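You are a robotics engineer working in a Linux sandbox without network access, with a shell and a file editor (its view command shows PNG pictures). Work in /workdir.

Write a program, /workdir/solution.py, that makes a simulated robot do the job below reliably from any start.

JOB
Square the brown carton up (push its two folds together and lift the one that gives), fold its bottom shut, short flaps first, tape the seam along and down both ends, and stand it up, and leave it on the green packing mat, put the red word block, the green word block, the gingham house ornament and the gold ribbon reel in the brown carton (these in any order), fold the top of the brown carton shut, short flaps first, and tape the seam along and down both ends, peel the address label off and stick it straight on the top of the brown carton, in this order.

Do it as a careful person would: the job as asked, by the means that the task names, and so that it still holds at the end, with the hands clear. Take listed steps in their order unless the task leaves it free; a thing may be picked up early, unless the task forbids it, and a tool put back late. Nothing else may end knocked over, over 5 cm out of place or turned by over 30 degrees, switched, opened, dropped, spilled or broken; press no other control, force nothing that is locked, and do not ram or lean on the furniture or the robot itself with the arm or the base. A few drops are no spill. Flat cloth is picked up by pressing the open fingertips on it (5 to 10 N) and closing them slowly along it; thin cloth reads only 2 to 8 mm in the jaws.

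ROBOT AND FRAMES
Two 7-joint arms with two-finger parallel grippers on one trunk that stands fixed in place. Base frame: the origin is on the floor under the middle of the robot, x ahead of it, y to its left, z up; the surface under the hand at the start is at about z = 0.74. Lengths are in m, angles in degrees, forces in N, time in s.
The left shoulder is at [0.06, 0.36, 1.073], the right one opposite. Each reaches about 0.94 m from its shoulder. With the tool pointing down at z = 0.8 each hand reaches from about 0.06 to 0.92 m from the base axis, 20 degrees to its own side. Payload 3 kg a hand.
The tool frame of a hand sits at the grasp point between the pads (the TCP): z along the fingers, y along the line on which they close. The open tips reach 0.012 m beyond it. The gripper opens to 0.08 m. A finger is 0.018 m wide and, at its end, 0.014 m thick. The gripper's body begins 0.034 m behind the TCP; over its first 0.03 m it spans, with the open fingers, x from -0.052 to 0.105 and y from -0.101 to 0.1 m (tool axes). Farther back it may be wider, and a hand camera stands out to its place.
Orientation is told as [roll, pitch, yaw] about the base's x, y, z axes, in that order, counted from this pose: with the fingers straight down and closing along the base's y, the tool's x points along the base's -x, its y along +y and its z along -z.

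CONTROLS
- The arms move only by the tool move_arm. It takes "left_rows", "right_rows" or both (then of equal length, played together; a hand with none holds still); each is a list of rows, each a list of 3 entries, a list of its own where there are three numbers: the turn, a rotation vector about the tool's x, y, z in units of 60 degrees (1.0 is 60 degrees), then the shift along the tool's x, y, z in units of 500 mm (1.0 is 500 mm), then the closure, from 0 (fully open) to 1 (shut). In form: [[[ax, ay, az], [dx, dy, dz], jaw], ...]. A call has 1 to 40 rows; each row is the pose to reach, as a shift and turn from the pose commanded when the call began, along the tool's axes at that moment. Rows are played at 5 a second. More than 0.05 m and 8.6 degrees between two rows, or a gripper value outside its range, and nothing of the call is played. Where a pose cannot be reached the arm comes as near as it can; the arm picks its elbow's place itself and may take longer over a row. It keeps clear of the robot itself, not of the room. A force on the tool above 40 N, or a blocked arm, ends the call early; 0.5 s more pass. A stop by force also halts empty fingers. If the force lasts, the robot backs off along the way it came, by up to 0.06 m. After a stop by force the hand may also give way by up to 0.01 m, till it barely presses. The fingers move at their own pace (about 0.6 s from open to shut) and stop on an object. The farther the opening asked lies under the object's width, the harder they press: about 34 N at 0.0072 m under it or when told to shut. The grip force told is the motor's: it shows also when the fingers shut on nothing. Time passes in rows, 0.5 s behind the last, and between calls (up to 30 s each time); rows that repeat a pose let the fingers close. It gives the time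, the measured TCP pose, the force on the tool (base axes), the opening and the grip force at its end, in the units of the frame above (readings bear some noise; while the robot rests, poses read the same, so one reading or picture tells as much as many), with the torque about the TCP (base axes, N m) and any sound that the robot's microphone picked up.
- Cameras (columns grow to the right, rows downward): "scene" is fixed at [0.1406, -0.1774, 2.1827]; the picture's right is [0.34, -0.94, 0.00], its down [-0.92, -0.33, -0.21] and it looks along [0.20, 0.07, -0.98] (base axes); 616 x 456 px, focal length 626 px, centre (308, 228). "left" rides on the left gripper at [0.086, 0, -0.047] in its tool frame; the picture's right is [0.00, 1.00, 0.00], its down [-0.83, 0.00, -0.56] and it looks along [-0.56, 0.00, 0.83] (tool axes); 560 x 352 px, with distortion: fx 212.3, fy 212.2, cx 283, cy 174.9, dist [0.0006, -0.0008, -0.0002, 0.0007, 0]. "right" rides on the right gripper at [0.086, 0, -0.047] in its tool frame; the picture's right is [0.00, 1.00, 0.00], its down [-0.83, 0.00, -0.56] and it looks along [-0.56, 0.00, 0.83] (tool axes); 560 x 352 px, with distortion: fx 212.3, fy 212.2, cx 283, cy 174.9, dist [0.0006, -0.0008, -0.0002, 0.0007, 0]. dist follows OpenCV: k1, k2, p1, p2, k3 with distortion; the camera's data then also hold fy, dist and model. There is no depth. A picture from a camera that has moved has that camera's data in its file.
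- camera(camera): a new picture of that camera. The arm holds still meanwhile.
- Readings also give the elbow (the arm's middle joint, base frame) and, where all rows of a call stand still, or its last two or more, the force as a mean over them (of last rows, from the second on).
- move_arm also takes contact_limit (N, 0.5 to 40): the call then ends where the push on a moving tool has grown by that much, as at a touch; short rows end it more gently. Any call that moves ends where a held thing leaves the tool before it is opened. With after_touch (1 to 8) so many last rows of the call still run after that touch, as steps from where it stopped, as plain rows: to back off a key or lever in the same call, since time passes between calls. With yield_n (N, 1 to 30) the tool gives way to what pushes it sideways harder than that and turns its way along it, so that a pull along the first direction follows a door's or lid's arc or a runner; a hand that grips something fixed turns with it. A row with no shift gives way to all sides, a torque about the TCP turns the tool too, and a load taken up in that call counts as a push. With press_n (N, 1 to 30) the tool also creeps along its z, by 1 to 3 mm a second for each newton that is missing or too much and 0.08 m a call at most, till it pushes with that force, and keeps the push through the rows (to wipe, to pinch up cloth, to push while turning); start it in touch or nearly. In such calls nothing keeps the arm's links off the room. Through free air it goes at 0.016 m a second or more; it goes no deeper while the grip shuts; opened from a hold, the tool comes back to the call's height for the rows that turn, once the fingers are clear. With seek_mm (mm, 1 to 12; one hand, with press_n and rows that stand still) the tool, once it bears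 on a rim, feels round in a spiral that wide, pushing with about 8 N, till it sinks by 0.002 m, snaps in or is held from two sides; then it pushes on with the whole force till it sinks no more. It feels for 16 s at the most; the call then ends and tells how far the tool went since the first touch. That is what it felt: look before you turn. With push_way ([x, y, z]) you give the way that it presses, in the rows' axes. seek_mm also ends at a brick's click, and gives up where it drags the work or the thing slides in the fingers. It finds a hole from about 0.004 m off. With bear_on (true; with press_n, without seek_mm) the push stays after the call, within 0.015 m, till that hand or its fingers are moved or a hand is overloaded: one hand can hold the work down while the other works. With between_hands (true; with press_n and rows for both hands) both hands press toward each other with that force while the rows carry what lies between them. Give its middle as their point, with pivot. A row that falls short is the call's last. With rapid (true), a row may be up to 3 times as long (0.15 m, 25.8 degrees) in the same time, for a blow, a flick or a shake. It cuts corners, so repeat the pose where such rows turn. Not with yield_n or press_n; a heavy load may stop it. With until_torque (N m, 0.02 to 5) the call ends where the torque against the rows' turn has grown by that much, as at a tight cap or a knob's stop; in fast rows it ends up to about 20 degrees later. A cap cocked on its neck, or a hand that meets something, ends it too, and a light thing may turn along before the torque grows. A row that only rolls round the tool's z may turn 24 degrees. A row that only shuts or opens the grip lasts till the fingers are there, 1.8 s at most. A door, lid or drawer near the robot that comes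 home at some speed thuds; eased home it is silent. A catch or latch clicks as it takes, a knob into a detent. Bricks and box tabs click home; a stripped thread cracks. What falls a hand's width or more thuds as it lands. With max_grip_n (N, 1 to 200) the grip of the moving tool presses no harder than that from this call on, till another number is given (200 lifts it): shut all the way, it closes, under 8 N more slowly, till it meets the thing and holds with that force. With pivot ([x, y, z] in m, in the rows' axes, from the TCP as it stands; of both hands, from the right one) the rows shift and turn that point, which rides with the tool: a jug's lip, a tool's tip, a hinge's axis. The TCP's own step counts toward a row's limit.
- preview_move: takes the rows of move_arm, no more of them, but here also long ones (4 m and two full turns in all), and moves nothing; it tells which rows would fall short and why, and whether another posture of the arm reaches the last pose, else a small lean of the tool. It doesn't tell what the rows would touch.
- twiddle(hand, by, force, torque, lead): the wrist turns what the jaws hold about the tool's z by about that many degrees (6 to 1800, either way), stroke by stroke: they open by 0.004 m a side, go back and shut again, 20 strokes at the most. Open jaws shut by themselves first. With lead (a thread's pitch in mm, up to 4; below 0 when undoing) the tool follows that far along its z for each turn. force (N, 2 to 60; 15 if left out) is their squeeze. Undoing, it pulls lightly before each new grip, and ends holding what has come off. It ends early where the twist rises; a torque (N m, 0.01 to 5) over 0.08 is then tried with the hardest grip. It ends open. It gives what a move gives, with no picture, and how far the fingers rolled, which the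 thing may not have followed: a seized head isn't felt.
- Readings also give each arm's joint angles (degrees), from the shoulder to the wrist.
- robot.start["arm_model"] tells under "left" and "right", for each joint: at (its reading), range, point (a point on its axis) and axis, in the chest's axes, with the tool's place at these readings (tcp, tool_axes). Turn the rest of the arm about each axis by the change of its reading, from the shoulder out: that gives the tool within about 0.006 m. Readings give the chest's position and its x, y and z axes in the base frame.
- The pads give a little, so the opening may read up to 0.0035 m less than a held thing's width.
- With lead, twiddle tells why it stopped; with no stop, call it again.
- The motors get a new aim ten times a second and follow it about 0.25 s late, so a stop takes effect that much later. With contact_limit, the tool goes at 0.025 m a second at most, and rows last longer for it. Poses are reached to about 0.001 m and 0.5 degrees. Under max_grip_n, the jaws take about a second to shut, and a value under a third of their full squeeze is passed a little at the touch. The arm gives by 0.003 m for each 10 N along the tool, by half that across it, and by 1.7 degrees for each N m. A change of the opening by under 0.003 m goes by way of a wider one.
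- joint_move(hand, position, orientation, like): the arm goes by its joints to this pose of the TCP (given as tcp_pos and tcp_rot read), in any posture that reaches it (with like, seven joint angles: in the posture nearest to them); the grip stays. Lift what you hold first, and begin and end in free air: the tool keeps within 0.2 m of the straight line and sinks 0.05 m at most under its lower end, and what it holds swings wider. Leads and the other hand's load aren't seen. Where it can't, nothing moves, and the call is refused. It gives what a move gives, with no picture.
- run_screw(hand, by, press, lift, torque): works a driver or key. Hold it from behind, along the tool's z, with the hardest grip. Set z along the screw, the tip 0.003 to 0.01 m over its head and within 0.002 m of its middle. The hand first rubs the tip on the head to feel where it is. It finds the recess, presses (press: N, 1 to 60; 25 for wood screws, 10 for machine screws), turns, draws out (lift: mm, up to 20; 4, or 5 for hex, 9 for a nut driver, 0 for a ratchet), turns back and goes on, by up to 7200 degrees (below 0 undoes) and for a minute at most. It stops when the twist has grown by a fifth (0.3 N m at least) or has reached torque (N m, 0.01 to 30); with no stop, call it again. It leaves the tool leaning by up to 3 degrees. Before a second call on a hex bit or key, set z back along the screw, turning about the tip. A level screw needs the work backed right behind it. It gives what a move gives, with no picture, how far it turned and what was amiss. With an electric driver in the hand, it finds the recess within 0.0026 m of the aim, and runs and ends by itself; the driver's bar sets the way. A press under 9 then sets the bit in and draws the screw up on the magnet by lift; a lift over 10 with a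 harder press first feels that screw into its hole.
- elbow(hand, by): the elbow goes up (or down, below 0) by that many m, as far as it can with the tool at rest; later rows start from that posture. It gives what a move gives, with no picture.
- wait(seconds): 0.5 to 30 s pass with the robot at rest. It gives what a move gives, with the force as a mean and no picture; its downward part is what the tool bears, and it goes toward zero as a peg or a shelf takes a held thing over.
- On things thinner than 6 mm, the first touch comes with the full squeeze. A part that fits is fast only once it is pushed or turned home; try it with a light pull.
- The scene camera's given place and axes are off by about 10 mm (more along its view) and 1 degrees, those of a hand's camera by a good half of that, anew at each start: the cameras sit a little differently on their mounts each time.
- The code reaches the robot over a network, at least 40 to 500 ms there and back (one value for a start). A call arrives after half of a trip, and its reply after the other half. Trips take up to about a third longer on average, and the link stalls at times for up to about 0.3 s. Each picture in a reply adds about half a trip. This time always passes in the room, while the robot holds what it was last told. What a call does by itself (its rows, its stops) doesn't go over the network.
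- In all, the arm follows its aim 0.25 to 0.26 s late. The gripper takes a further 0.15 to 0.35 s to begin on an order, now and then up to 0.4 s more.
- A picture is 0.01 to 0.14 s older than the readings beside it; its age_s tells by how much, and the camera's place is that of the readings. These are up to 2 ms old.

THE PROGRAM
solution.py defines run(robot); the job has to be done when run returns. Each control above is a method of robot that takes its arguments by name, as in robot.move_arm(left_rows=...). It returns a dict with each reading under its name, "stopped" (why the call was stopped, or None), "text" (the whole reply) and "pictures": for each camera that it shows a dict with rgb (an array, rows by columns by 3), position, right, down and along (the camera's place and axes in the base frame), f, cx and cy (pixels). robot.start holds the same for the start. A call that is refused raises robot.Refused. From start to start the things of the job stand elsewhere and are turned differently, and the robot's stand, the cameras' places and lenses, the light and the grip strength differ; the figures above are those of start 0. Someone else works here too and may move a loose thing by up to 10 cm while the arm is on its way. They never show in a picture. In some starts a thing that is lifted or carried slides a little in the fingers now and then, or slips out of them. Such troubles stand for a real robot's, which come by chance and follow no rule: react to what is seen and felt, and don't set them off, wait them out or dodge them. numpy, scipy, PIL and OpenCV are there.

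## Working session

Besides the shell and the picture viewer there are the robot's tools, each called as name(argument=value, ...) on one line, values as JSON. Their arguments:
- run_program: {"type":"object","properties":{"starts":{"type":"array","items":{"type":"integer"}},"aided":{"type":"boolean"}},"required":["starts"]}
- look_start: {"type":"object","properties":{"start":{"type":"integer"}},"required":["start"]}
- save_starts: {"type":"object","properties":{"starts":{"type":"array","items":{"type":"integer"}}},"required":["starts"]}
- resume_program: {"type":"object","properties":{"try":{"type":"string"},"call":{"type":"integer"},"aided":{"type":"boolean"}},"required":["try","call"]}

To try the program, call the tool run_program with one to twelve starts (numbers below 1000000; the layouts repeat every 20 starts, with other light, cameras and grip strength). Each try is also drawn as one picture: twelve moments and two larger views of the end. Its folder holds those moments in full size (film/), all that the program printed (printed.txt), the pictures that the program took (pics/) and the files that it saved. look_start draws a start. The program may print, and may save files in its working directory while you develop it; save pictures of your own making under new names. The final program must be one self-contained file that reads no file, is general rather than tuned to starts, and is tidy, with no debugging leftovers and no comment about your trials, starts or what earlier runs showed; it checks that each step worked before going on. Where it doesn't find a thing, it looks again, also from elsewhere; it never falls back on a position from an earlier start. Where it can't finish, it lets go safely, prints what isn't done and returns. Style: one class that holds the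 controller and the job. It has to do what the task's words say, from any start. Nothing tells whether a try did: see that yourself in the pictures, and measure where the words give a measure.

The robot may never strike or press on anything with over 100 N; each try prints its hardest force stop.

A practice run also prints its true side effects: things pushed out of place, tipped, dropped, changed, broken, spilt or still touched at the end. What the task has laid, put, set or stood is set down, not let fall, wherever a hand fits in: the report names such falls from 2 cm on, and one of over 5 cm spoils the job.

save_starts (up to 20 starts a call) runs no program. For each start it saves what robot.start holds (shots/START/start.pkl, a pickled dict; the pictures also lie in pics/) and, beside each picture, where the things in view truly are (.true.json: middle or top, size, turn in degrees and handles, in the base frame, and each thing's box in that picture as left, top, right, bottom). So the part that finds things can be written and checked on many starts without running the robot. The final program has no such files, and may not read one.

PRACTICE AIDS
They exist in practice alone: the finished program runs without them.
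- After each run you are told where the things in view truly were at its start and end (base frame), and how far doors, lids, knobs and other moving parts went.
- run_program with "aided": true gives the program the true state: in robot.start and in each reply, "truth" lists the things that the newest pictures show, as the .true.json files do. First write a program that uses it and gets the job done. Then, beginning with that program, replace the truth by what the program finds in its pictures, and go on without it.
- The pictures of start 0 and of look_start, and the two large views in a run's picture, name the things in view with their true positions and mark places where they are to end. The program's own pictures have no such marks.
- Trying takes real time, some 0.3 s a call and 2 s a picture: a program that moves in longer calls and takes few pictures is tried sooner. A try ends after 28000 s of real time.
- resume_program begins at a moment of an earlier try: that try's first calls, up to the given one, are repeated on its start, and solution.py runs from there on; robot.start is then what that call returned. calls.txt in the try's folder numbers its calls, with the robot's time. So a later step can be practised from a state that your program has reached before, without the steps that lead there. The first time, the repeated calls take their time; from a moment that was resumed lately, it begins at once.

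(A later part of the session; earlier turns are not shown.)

View /workdir/view/a.png

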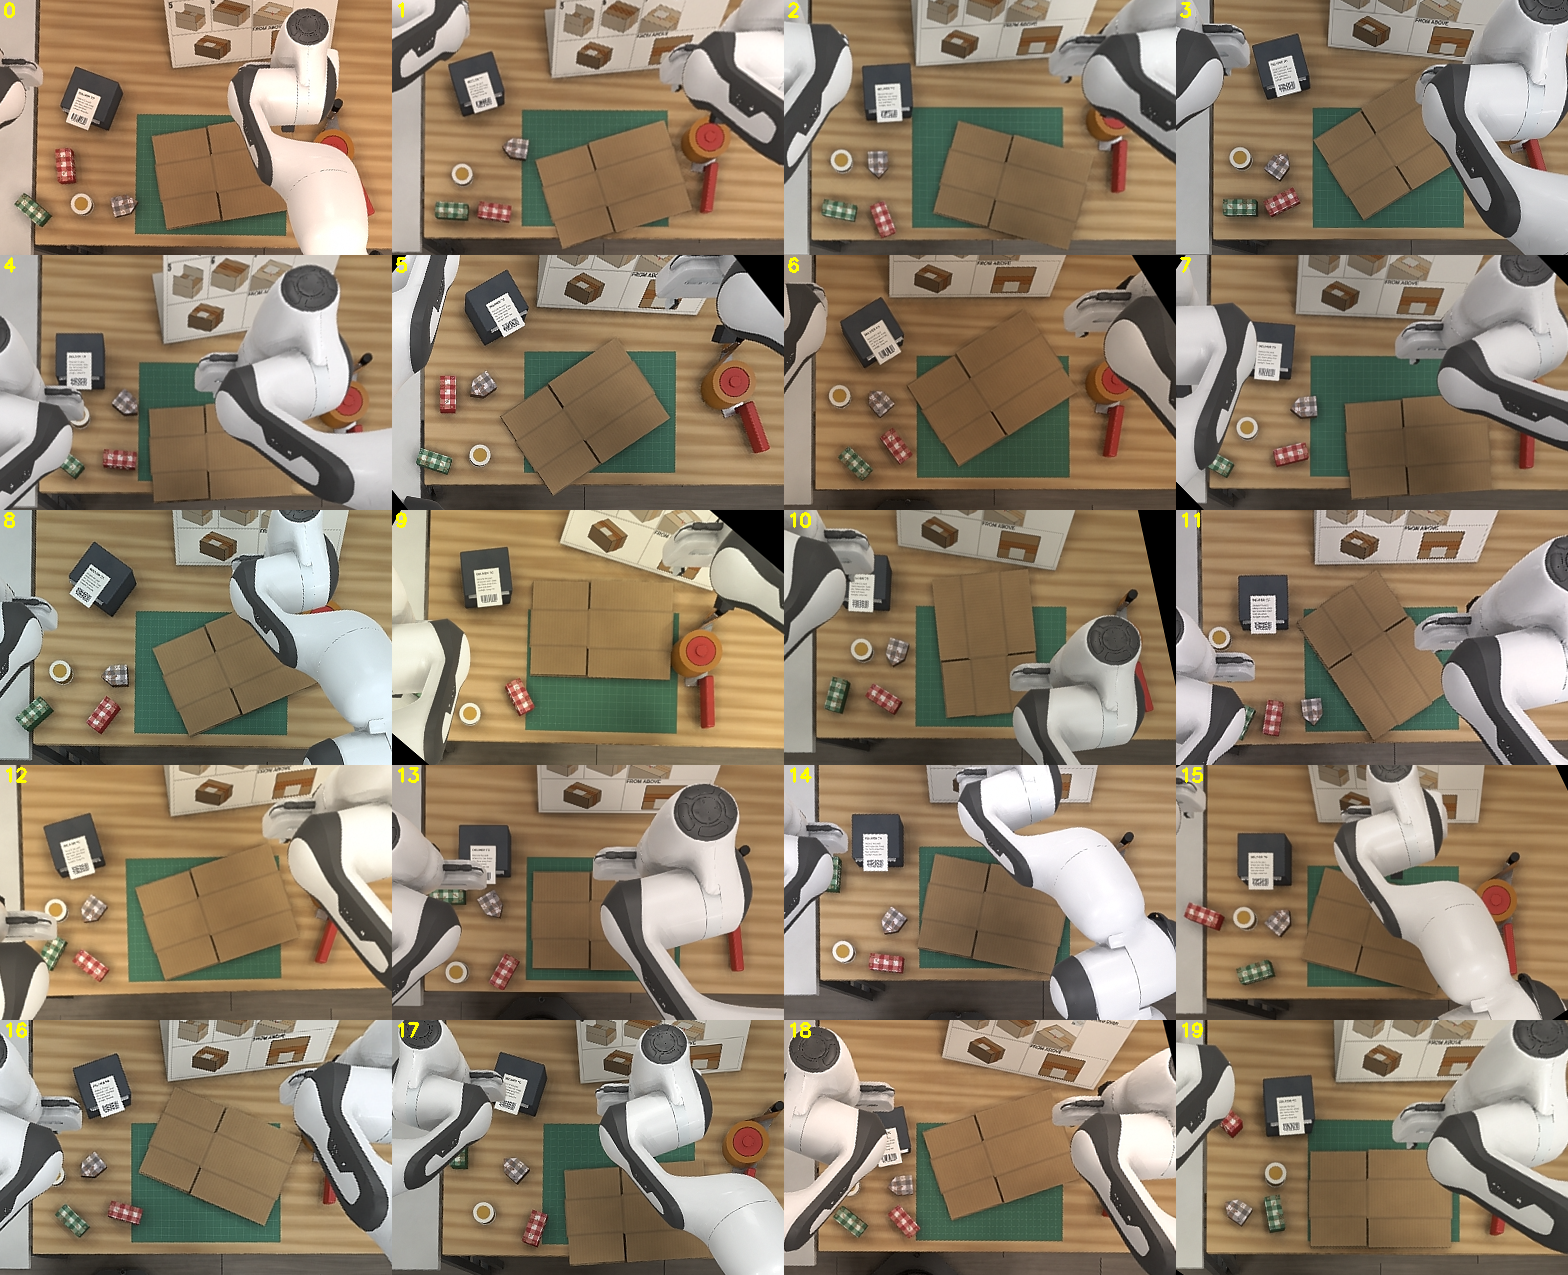

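```bash
cd /workdir; ls; ls dev; wc -l dev/*.py; cat dev/core.py
```

```text
__pycache__
dev
last
pics
runs
shots
solution.py
start0
view
base0.py
core.py
e1.py
e10.py
e2.py
e3.py
e4.py
e5.py
e6.py
e7.py
e8.py
e9.py
k1.py
k2.py
k3.py
k4.py
kin.py
last.sh
lay.py
lay2.py
lay3.py
lib.py
m
mk.sh
mont.py
vt.py
   14 dev/base0.py
  115 dev/core.py
   24 dev/e1.py
   28 dev/e10.py
   34 dev/e2.py
   27 dev/e3.py
   26 dev/e4.py
   20 dev/e5.py
    6 dev/e6.py
    8 dev/e7.py
    7 dev/e8.py
   23 dev/e9.py
   13 dev/k1.py
   18 dev/k2.py
   13 dev/k3.py
   33 dev/k4.py
   45 dev/kin.py
   16 dev/lay.py
    6 dev/lay2.py
    8 dev/lay3.py
  141 dev/lib.py
   17 dev/mont.py
   36 dev/vt.py
  678 total
import numpy as np, cv2, json, time
from scipy.spatial.transform import Rotation as Rot
X,Y,Z=np.eye(3)
R0=np.diag([-1.,1.,-1.])
HANDS=('left','right')
CAM_P=np.array([0.086,0,-0.047])
def V(*a): return np.array(a,float)
def unit(v): v=np.asarray(v,float); return v/np.linalg.norm(v)
def R_of(rpy): return Rot.from_euler('xyz',rpy,degrees=True).as_matrix()@R0
def rpy_of(R): return Rot.from_matrix(R@R0).as_euler('xyz',degrees=True)
def turn(axis,deg): return Rot.from_rotvec(unit(axis)*np.radians(deg)).as_matrix()
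def frame(z,x=None,y=None):
    z=unit(z)
    if x is not None:
        x=unit(x-z*(np.dot(x,z))); y=np.cross(z,x)
    else:
        y=unit(y-z*(np.dot(y,z))); x=np.cross(y,z)
    return np.array([x,y,z]).T
def cs(deg): return np.cos(np.radians(deg)),np.sin(np.radians(deg))
def hdir(deg): c,s=cs(deg); return V(c,s,0)
def look_pose(cam, target, right):
    al=unit(np.array(target,float)-cam)
    r=np.array(right,float); r=unit(r-al*(r@al))
    d=np.cross(al,r)
    C=np.array([[0,1,0],[-0.827,0,-0.562],[-0.562,0,0.827]]).T
    R=Rot.from_matrix(np.array([r,d,al]).T@C.T).as_matrix()
    return np.array(cam)-R@CAM_P,R
class Core:
    def __init__(s,robot):
        s.robot=robot; s.r=dict(robot.start); s.f=open('log.txt','a'); s.n=0; s.T={}; s.tf=open('truth.jsonl','a')
        if 'left_tcp_pos' not in s.r: s.take(robot.wait(seconds=0.5))
        s.jaw={h:(0.0 if s.r[h+'_grip_width']>0.078 else 1.0 if s.r[h+'_grip_force']>1 else float(np.clip(1-s.r[h+'_grip_width']/0.08,0,1))) for h in HANDS}
        s.take(robot.start,False)
        s.cmd={h:s.pose(h) for h in HANDS}
    def log(s,*a):
        s.f.write(' '.join(np.array2string(x,precision=3,suppress_small=True,separator=',').replace(' ','') if isinstance(x,np.ndarray) else ('%.3f'%x if isinstance(x,float) else str(x)) for x in a)+'\n'); s.f.flush()
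    def take(s,r,count=True):
        s.n+=count
        s.r.update(r)
        tr=r.get('truth')
        if tr is not None:
            if isinstance(tr,dict): tr=tr.get('things',tr)
            s.now={t['name']:t for t in tr}
            s.T.update(s.now)
            s.tf.write(json.dumps({'n':s.n,'t':s.r.get('t'),'truth':tr})+'\n'); s.tf.flush()
        return r
    def pose(s,h): return V(*s.r[h+'_tcp_pos']),R_of(s.r[h+'_tcp_rot'])
    def force(s,h): return V(*s.r[h+'_contact_force'])
    def state(s,tag=''):
        ang=' '.join('%s=%d'%(''.join(w[0] for w in k.split()[2:]),t['now']) for k,t in sorted(s.now.items()) if 'now' in t) if hasattr(s,'now') else ''
        s.log('#%d'%s.n,'t=%.0f'%s.r['t'],tag,'L',s.pose('left')[0],s.force('left'),'R',s.pose('right')[0],s.force('right'),ang)
    def move(s,left=None,right=None,v=0.15,w=35,**opt):
        """left/right: lists of (p,R[,jaw]) of equal length"""
        paths={h:([p] if isinstance(p,tuple) else list(p)) for h,p in (('left',left),('right',right)) if p is not None}
        dense={h:[] for h in paths}
        cur={h:(*s.cmd[h],s.jaw[h]) for h in paths}
        for k in range(len(next(iter(paths.values())))):
            nxt={h:(paths[h][k][0],paths[h][k][1],paths[h][k][2] if len(paths[h][k])>2 else cur[h][2]) for h in paths}
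            rv={h:Rot.from_matrix(cur[h][1].T@nxt[h][1]).as_rotvec() for h in paths}
            n=max(1,*[int(np.ceil(max(np.linalg.norm(nxt[h][0]-cur[h][0])/min(v/5,0.048),np.degrees(np.linalg.norm(rv[h]))/min(w/5,8.2))-1e-6)) for h in paths])
            for h in paths:
                for i in range(1,n+1):
                    dense[h].append((cur[h][0]+(nxt[h][0]-cur[h][0])*i/n,cur[h][1]@Rot.from_rotvec(rv[h]*i/n).as_matrix(),nxt[h][2]))
            cur=nxt
        N=len(next(iter(dense.values())))
        for a in range(0,N,40):
            args={}
            for h in paths:
                p0,Rr=s.cmd[h]
                args[h+'_rows']=[[list(np.degrees(Rot.from_matrix(Rr.T@R).as_rotvec())/60),list(Rr.T@(p-p0)/0.5),float(j)] for p,R,j in dense[h][a:a+40]]
                s.jaw[h]=dense[h][a:a+40][-1][2]
            r=s.take(s.robot.move_arm(**args,**opt))
            s.extra(r)
            for h in paths:
                if r['stopped'] or 'press_n' in opt or 'yield_n' in opt or 'out of reach' in r['text']: s.sync(h)
                else: s.cmd[h]=dense[h][a:a+40][-1][:2]
            if 'out of reach' in r['text']:
                s.log('  q',*[s.r[h+'_joint angles'] for h in paths]); raise RuntimeError('out of reach')
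            if r['stopped']: break
        else:
            for h in paths:
                e=np.linalg.norm(s.pose(h)[0]-dense[h][-1][0])
                if e>0.012 and 'press_n' not in opt: s.log('  short',h,e,s.r[h+'_joint angles'])
        return r
    def sync(s,h):
        p,R=s.pose(h); f=R.T@s.force(h)
        s.cmd[h]=(p-R@(f*V(0.00015,0.00015,0.0003)),R)
    def tip(s,h,off): p,R=s.pose(h); return p+R@off
    def extra(s,r):
        keys=('t:','left_','right_','chest','left joints','right joints')
        ex=[l for l in r['text'].split('\n') if l and not l.startswith(keys)]
        if [l for l in ex if not l.startswith('stops so far')] or r['stopped']: s.log('  #%d'%s.n,(r['stopped'] or '').split(';')[0].replace('the force on the tool ','')[:150],'|'.join(l for l in ex if not (r['stopped'] and r['stopped'] in l) and not l.startswith('stops so far'))[:300])
    def grip(s,h,jaw,**opt):
        s.jaw[h]=jaw
        r=s.take(s.robot.move_arm(**{h+'_rows':[[[0,0,0],[0,0,0],jaw]]*2},**opt)); s.extra(r)
        return r[h+'_grip_width']
    def jm(s,h,p,R,like=None):
        try:
            r=s.take(s.robot.joint_move(hand=h,position=list(p),orientation=list(rpy_of(R)),**({'like':list(like)} if like is not None else {})))
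            s.extra(r); s.cmd[h]=(V(*p),R) if not r['stopped'] else s.pose(h); return r
        except s.robot.Refused as e:
            s.n+=1; s.log('refused',str(e)[:300])
    def pic(s,c,name=None):
        r=s.take(s.robot.camera(camera=c)); P=r['pictures'][c]
        if name:
            cv2.imwrite(name+'.png',P['rgb'][:,:,::-1])
            json.dump({k:(v.tolist() if isinstance(v,np.ndarray) else v) for k,v in P.items() if k!='rgb'},open(name+'.json','w'))
        return P
    def wait(s,t): r=s.take(s.robot.wait(seconds=t)); s.extra(r); return r
    def look(s,h,cam,tgt,right=(0,1,0),name=None,like=None):
        if s.jm(h,*look_pose(V(*cam),tgt,right),like=like): return s.pic(h,name)
    def cartonT(s):
        """true pose of the flat/lying carton from the back wall + left wall pivots"""
        a=V(*s.T['brown carton back wall']['pivot']); b=V(*s.T['brown carton left wall']['pivot'])
        u=unit(a-b); return a,b,u
```

```bash
cd /workdir; cat dev/lib.py; cat dev/mk.sh dev/last.sh dev/m
```

```text
class Dev(Core):
    def st(c,tag='',t=0.5,show=True):
        r=c.wait(t)
        c.fm={h:V(*r[h+'_mean force']) for h in HANDS}
        if show: c.log('#%d'%c.n,tag,'L',c.fm['left'],'R',c.fm['right'],c.angles())
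    def angles(c):
        return ' '.join('%s=%d'%(''.join(w[0] for w in k.split()[2:]),t['now']) for k,t in sorted(c.now.items()) if 'now' in t)
    def dump(c,key='carton'):
        for k,t in sorted(c.now.items()):
            if key in k and 'leaflet' not in k: c.log('  ',k.replace('brown carton ',''),*[V(*t[q]) if isinstance(t[q],list) else t[q] for q in ('pivot','top','axis','now','yaw') if q in t])
    def roll(c,C,u,a,b,phi0,phi1,C1,tau=38,sq=0.003):
        """C: centre of the walls; contact at offset a (along v) and b (up); turn about -u"""
        v=np.cross(Z,u); off=v*a+Z*b
        def hand(h,C,rot,out):
            inw=u if h=='left' else -u
            cc,sn=cs(tau); T=turn(-u,rot); R=T@turn(-u,phi0)@frame(inw*sn-Z*cc,x=-inw)
            return C+T@off-inw*(0.1125+out)-R@V(-0.009,0,0.012),R,0.5
        def both(*st,**opt): return c.move(left=[hand('left',*s) for s in st],right=[hand('right',*s) for s in st],**opt)
        pre={h:hand(h,C+Z*0.17,-phi0,0.05) for h in HANDS}
        for h,q in (('left',[8,15,27,137,79,26,-129]),('right',[4,7,-6,146,60,48,-140])): c.jm(h,*pre[h][:2],like=q)
        both((C+Z*0.03,0,0.04),(C,0,0.015),v=0.15); c.log(c.r['left_joint angles'],c.r['right_joint angles'])
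        both((C,0,-sq),v=0.03); c.st('squeezed')
        d=phi1-phi0; zt=0.74+0.16
        Cm=lambda k: V(*(C+(C1-C)*k)[:2],zt)
        both((Cm(0),0,-sq),v=0.1); c.st('lifted')
        both(*[(Cm(k),d*k,-sq) for k in np.linspace(0,1,19)[1:]],w=25); c.st('turned'); c.log(c.r['left_joint angles'],c.r['right_joint angles'])
        both((C1+Z*0.008,d,-sq),v=0.08); both((C1,d,-sq),v=0.02); c.st('down'); z=0
        both((C1+Z*z,d,0.02),v=0.04); both((C1+Z*(z+0.05),d,0.06),(C1+Z*0.2,-phi0,0.1))

    def side(c,h,u,tau):
        inw=u if h=='left' else -u
        cc,sn=cs(tau); return frame(inw*sn-Z*cc,x=-inw)
    def nearest(c,R,n,half=0.014):
        """the point of the shut fingertips that lies farthest along n"""
        m=R.T@n; return R@V(0.009*np.clip(m[0]*8,-1,1),half*np.clip(m[1]*8,-1,1),0.012)
    def on_flap(c,hinge,inw,th,r,R,face=1,gap=0):
        cc,sn=cs(th); d=Z*cc+inw*sn; n=(inw*cc-Z*sn)*face
        o=c.nearest(R,n); ax=np.cross(Z,inw); o=o-ax*(o@ax)
        return hinge+d*r-n*(0.0015+gap)-o,R,1.0
    def spread(c,C,u,zl,ang=-85):
        w=np.cross(Z,u); C=V(*C[:2],zl)
        def hand(h,th,gap=0,up=0):
            k=-1 if h=='left' else 1; R=c.side(h,u,8)
            p,R,j=c.on_flap(C-k*w*0.0765,k*w,th,0.055,R,-1,gap); return p+Z*up-k*w*0.054,R,0.0
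        def both(*st,**opt): return c.move(left=[hand('left',*s) for s in st],right=[hand('right',*s) for s in st],**opt)
        both((0,0.009,0.07),v=0.2); both((0,0.009),v=0.1); c.st('in')
        for a in (-5,-10,-20,-40,-60,-75,ang): both((a+min(7,-a/2),),(a,),v=0.06); c.st(a)
        both((-60,),(-40,),(-20,0,0.01),(-20,0,0.07),v=0.1); c.st('spread')
    def shorts(c,C,u,zs,ang=132):
        C=V(*C[:2],zs)
        def hand(h,th,gap=0,up=0):
            k=-1 if h=='left' else 1; R=c.side(h,u,12)
            p,R,j=c.on_flap(C+k*u*0.1125,-k*u,th,np.interp(th,[0,70,110],[0.055,0.052,0.036]),R,1,gap); return p+Z*up,R,0.0
        def both(*st,**opt): return c.move(left=[hand('left',*s) for s in st],right=[hand('right',*s) for s in st],**opt)
        both((0,0.015,0.07),v=0.2); both((0,0.015),v=0.1); c.st('out')
        for a in (20,40,60,80,100,120,ang): both((a-10,),(a,),v=0.06); c.st(a)
        both((110,),(90,),(90,0,0.11),v=0.1); c.st('shorts')
    def preview(c,left=None,right=None):
        args={}
        for h,ps in (('left',left),('right',right)):
            if ps is None: continue
            p0,Rr=c.cmd[h]
            args[h+'_rows']=[[list(np.degrees(Rot.from_matrix(Rr.T@q[1]).as_rotvec())/60),list(Rr.T@(q[0]-p0)/0.5),c.jaw[h]] for q in ps]
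        c.n+=1
        return c.robot.preview_move(**args)

    def longs(c,C,u,zl,th0=-44,stag=0.015,tau=25,r=0.042):
        w=np.cross(Z,u); C=V(*C[:2],zl)
        def hand(h,th,gap=0,up=0,out=0):
            k=-1 if h=='left' else 1; R=c.side(h,u,tau)
            rr=np.interp(th,[-10,10,60,85],[0.074,0.058,0.052,r])
            p,R,j=c.on_flap(C+k*(-w*0.0765+u*stag),k*w,th,rr,R,1,gap)
            if th<0:
                p=C+k*(-w*(0.0765+0.074*cs(-th)[1]+0.0155+gap)+u*stag)+Z*(0.074*cs(th)[0]-0.004)
            return p+Z*up,R,j
        def both(*st,**opt): return c.move(left=[hand('left',*s) for s in st],right=[hand('right',*s) for s in st],**opt)
        both((th0,0.015,0.09),v=0.2); both((th0,0.015),v=0.1); c.st('out')
        both((th0,),(-30,),(-15,),(-1,),v=0.06); c.st(0)
        for a in (15,35,50,65,80,88):
            if both((a-7,),(a,),v=0.05)['stopped']: raise RuntimeError
            c.st(a)
    def longs(c,C,u,zl,th0=-44,stag=0.017,tau=28):
        w=np.cross(Z,u); C=V(*C[:2],zl); J=1-0.033/0.08
        def hand(h,th,gap=0,up=0):
            k=-1 if h=='left' else 1; R=c.side(h,u,tau)
            if h=='right': th=np.interp(th,[-90,0,35,72,90],[-90,0,53,90,90])
            p,R,j=c.on_flap(C+k*(-w*0.0765+u*stag),k*w,th,0.06,R,1,gap)
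            if th<0: p=C+k*(-w*(0.0765+0.074*cs(-th)[1]+0.0155+gap)+u*stag)+Z*(0.074*cs(th)[0]-0.002)
            if h=='left': p=p-w*0.0305; j=J
            return p+Z*up,R,j
        def both(*st,**opt):
            if c.move(left=[hand('left',*s) for s in st],right=[hand('right',*s) for s in st],**opt)['stopped']: raise RuntimeError
        both((th0,0.012,0.09),v=0.2); both((th0,0.012),v=0.1)
        both((th0,),(-30,),(-15,),(-1,),v=0.06); c.st(0)
        for a in (20,40,60,80): both((a-10,),(a,),v=0.05); c.st(a)
        both((90,0,-0.003),v=0.04); c.st(90)
        def hold(h,s,t,up):
            R=c.side(h,u,t); return C+u*s+Z*(0.0015+up)-c.nearest(R,-Z),R,J
        p,R=c.cmd['right']
        c.move(right=[(p+Z*0.012,R),hold('right',0.05,tau,0.012),hold('right',0.05,tau,-0.004)],v=0.06); c.st('right holds')
        p,R=c.cmd['left']
        c.move(left=[(p+Z*0.012,R),hold('left',-0.09,35,0.012),hold('left',-0.09,35,-0.005)],v=0.08); c.st('left holds')
        p,R=c.cmd['right']
        c.move(right=[(p+Z*0.03,R),(p+Z*0.12+u*0.15,R)],v=0.15); c.st('right off')
    def take_gun(c,h,yaw,gam=25,grip=0.045):
        gx=hdir(yaw); gy=np.cross(Z,gx)
        R=frame(-Z*cs(gam)[0]+gx*cs(gam)[1],x=-gx); p=h+gx*grip
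        c.jm('right',p+Z*0.22,R,like=[-20,0,0,135,0,30,0])
        c.move(right=[(p+Z*0.06,R,0.3),(p,R)],v=0.15)
        c.log('w',c.grip('right',1.0),c.r['right_grip_force'],c.r['right_joint angles'])
        c.move(right=[(p+Z*0.03,R)],v=0.05); c.move(right=[(p+Z*0.3,R)],v=0.15)
        c.st('gun'); c.log(c.r['right_ft_torque'])
    def gp(c,roller,t,lean,gam=25,grip=0.045):
        RG=frame(-Z*cs(gam)[0]+X*cs(gam)[1],x=-X).T; PG=RG@V(0.2415-grip,-0.0305,0)
        cc,s=cs(lean); gx=-(Z*cc+t*s); gz=np.cross(Z,t); gy=np.cross(gz,gx)
        R=np.array([gx,gy,gz]).T@RG.T
        return roller-R@PG,R
    def longs(c,C,u,zl,th0=-44):
        w=np.cross(Z,u); C=V(*C[:2],zl); J=1-0.033/0.08
        def hand(h,th,gap=0,up=0):
            k=-1 if h=='left' else 1; R=c.side(h,u,48 if k<0 else 14); s=-0.074 if k<0 else -0.024
            if h=='right': th=np.interp(th,[-90,0,35,72,90],[-90,0,53,90,90])
            p,R,j=c.on_flap(C-k*w*0.0765+u*s,k*w,th,0.06,R,1,gap)
            if th<0: p=C-k*w*(0.0765+0.074*cs(-th)[1]+0.0155+gap)+u*s+Z*(0.074*cs(th)[0]-0.014-c.nearest(R,-Z)[2])
            elif th<20: p=p+Z*(0.06*cs(th)[0]+0.0015*cs(th)[1]-c.nearest(R,-Z)[2]+zl-p[2])
            if h=='left': p=p-w*0.0305; j=J
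            return p+Z*up,R,j
        def both(*st,**opt):
            if c.move(left=[hand('left',*s) for s in st],right=[hand('right',*s) for s in st],**opt)['stopped']: raise RuntimeError
        both((th0,0.012,0.11),v=0.2); both((th0,0.012),v=0.1)
        both((th0,),(-30,),(-15,),(-1,),v=0.1); c.st(0)
        for a in (20,40,60,80): both((a-10,),(a,),v=0.08); c.st(a)
        both((90,0,-0.005),v=0.04); c.st(90)
        p,R=c.cmd['right']
        c.move(right=[(p+Z*0.03+u*0.01,R),(p+Z*0.12+u*0.2,R)],v=0.15); c.st('right off')
    def peek(c,h,cam,tgt,name,like=None):
        import sys; sys.path.insert(0,'/workdir/dev')
        al=unit(V(*tgt)-V(*cam)); r0=unit(np.cross(al,Z))
        for roll in (0,180,90,-90):
            p,R=look_pose(V(*cam),tgt,turn(al,roll)@r0)
            if c.jm(h,p,R,like): return c.pic(h,name)
#!/bin/bash
# mk.sh file... : core + files -> solution.py
cd /workdir; cat dev/core.py "$@" > solution.py; python3 -m py_compile solution.py
#!/bin/bash
d=$(ls -d /workdir/runs/* | sort | tail -1); rm -f /workdir/last; ln -s $d /workdir/last; echo $d; cut -c1-${1:-220} $d/log.txt
#!/bin/bash
# m cols scale files(relative to last run) -> view/a.png
cd /workdir/last; rm -f /workdir/view/a.png; python3 /workdir/dev/mont.py /workdir/view/a.png $@
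```

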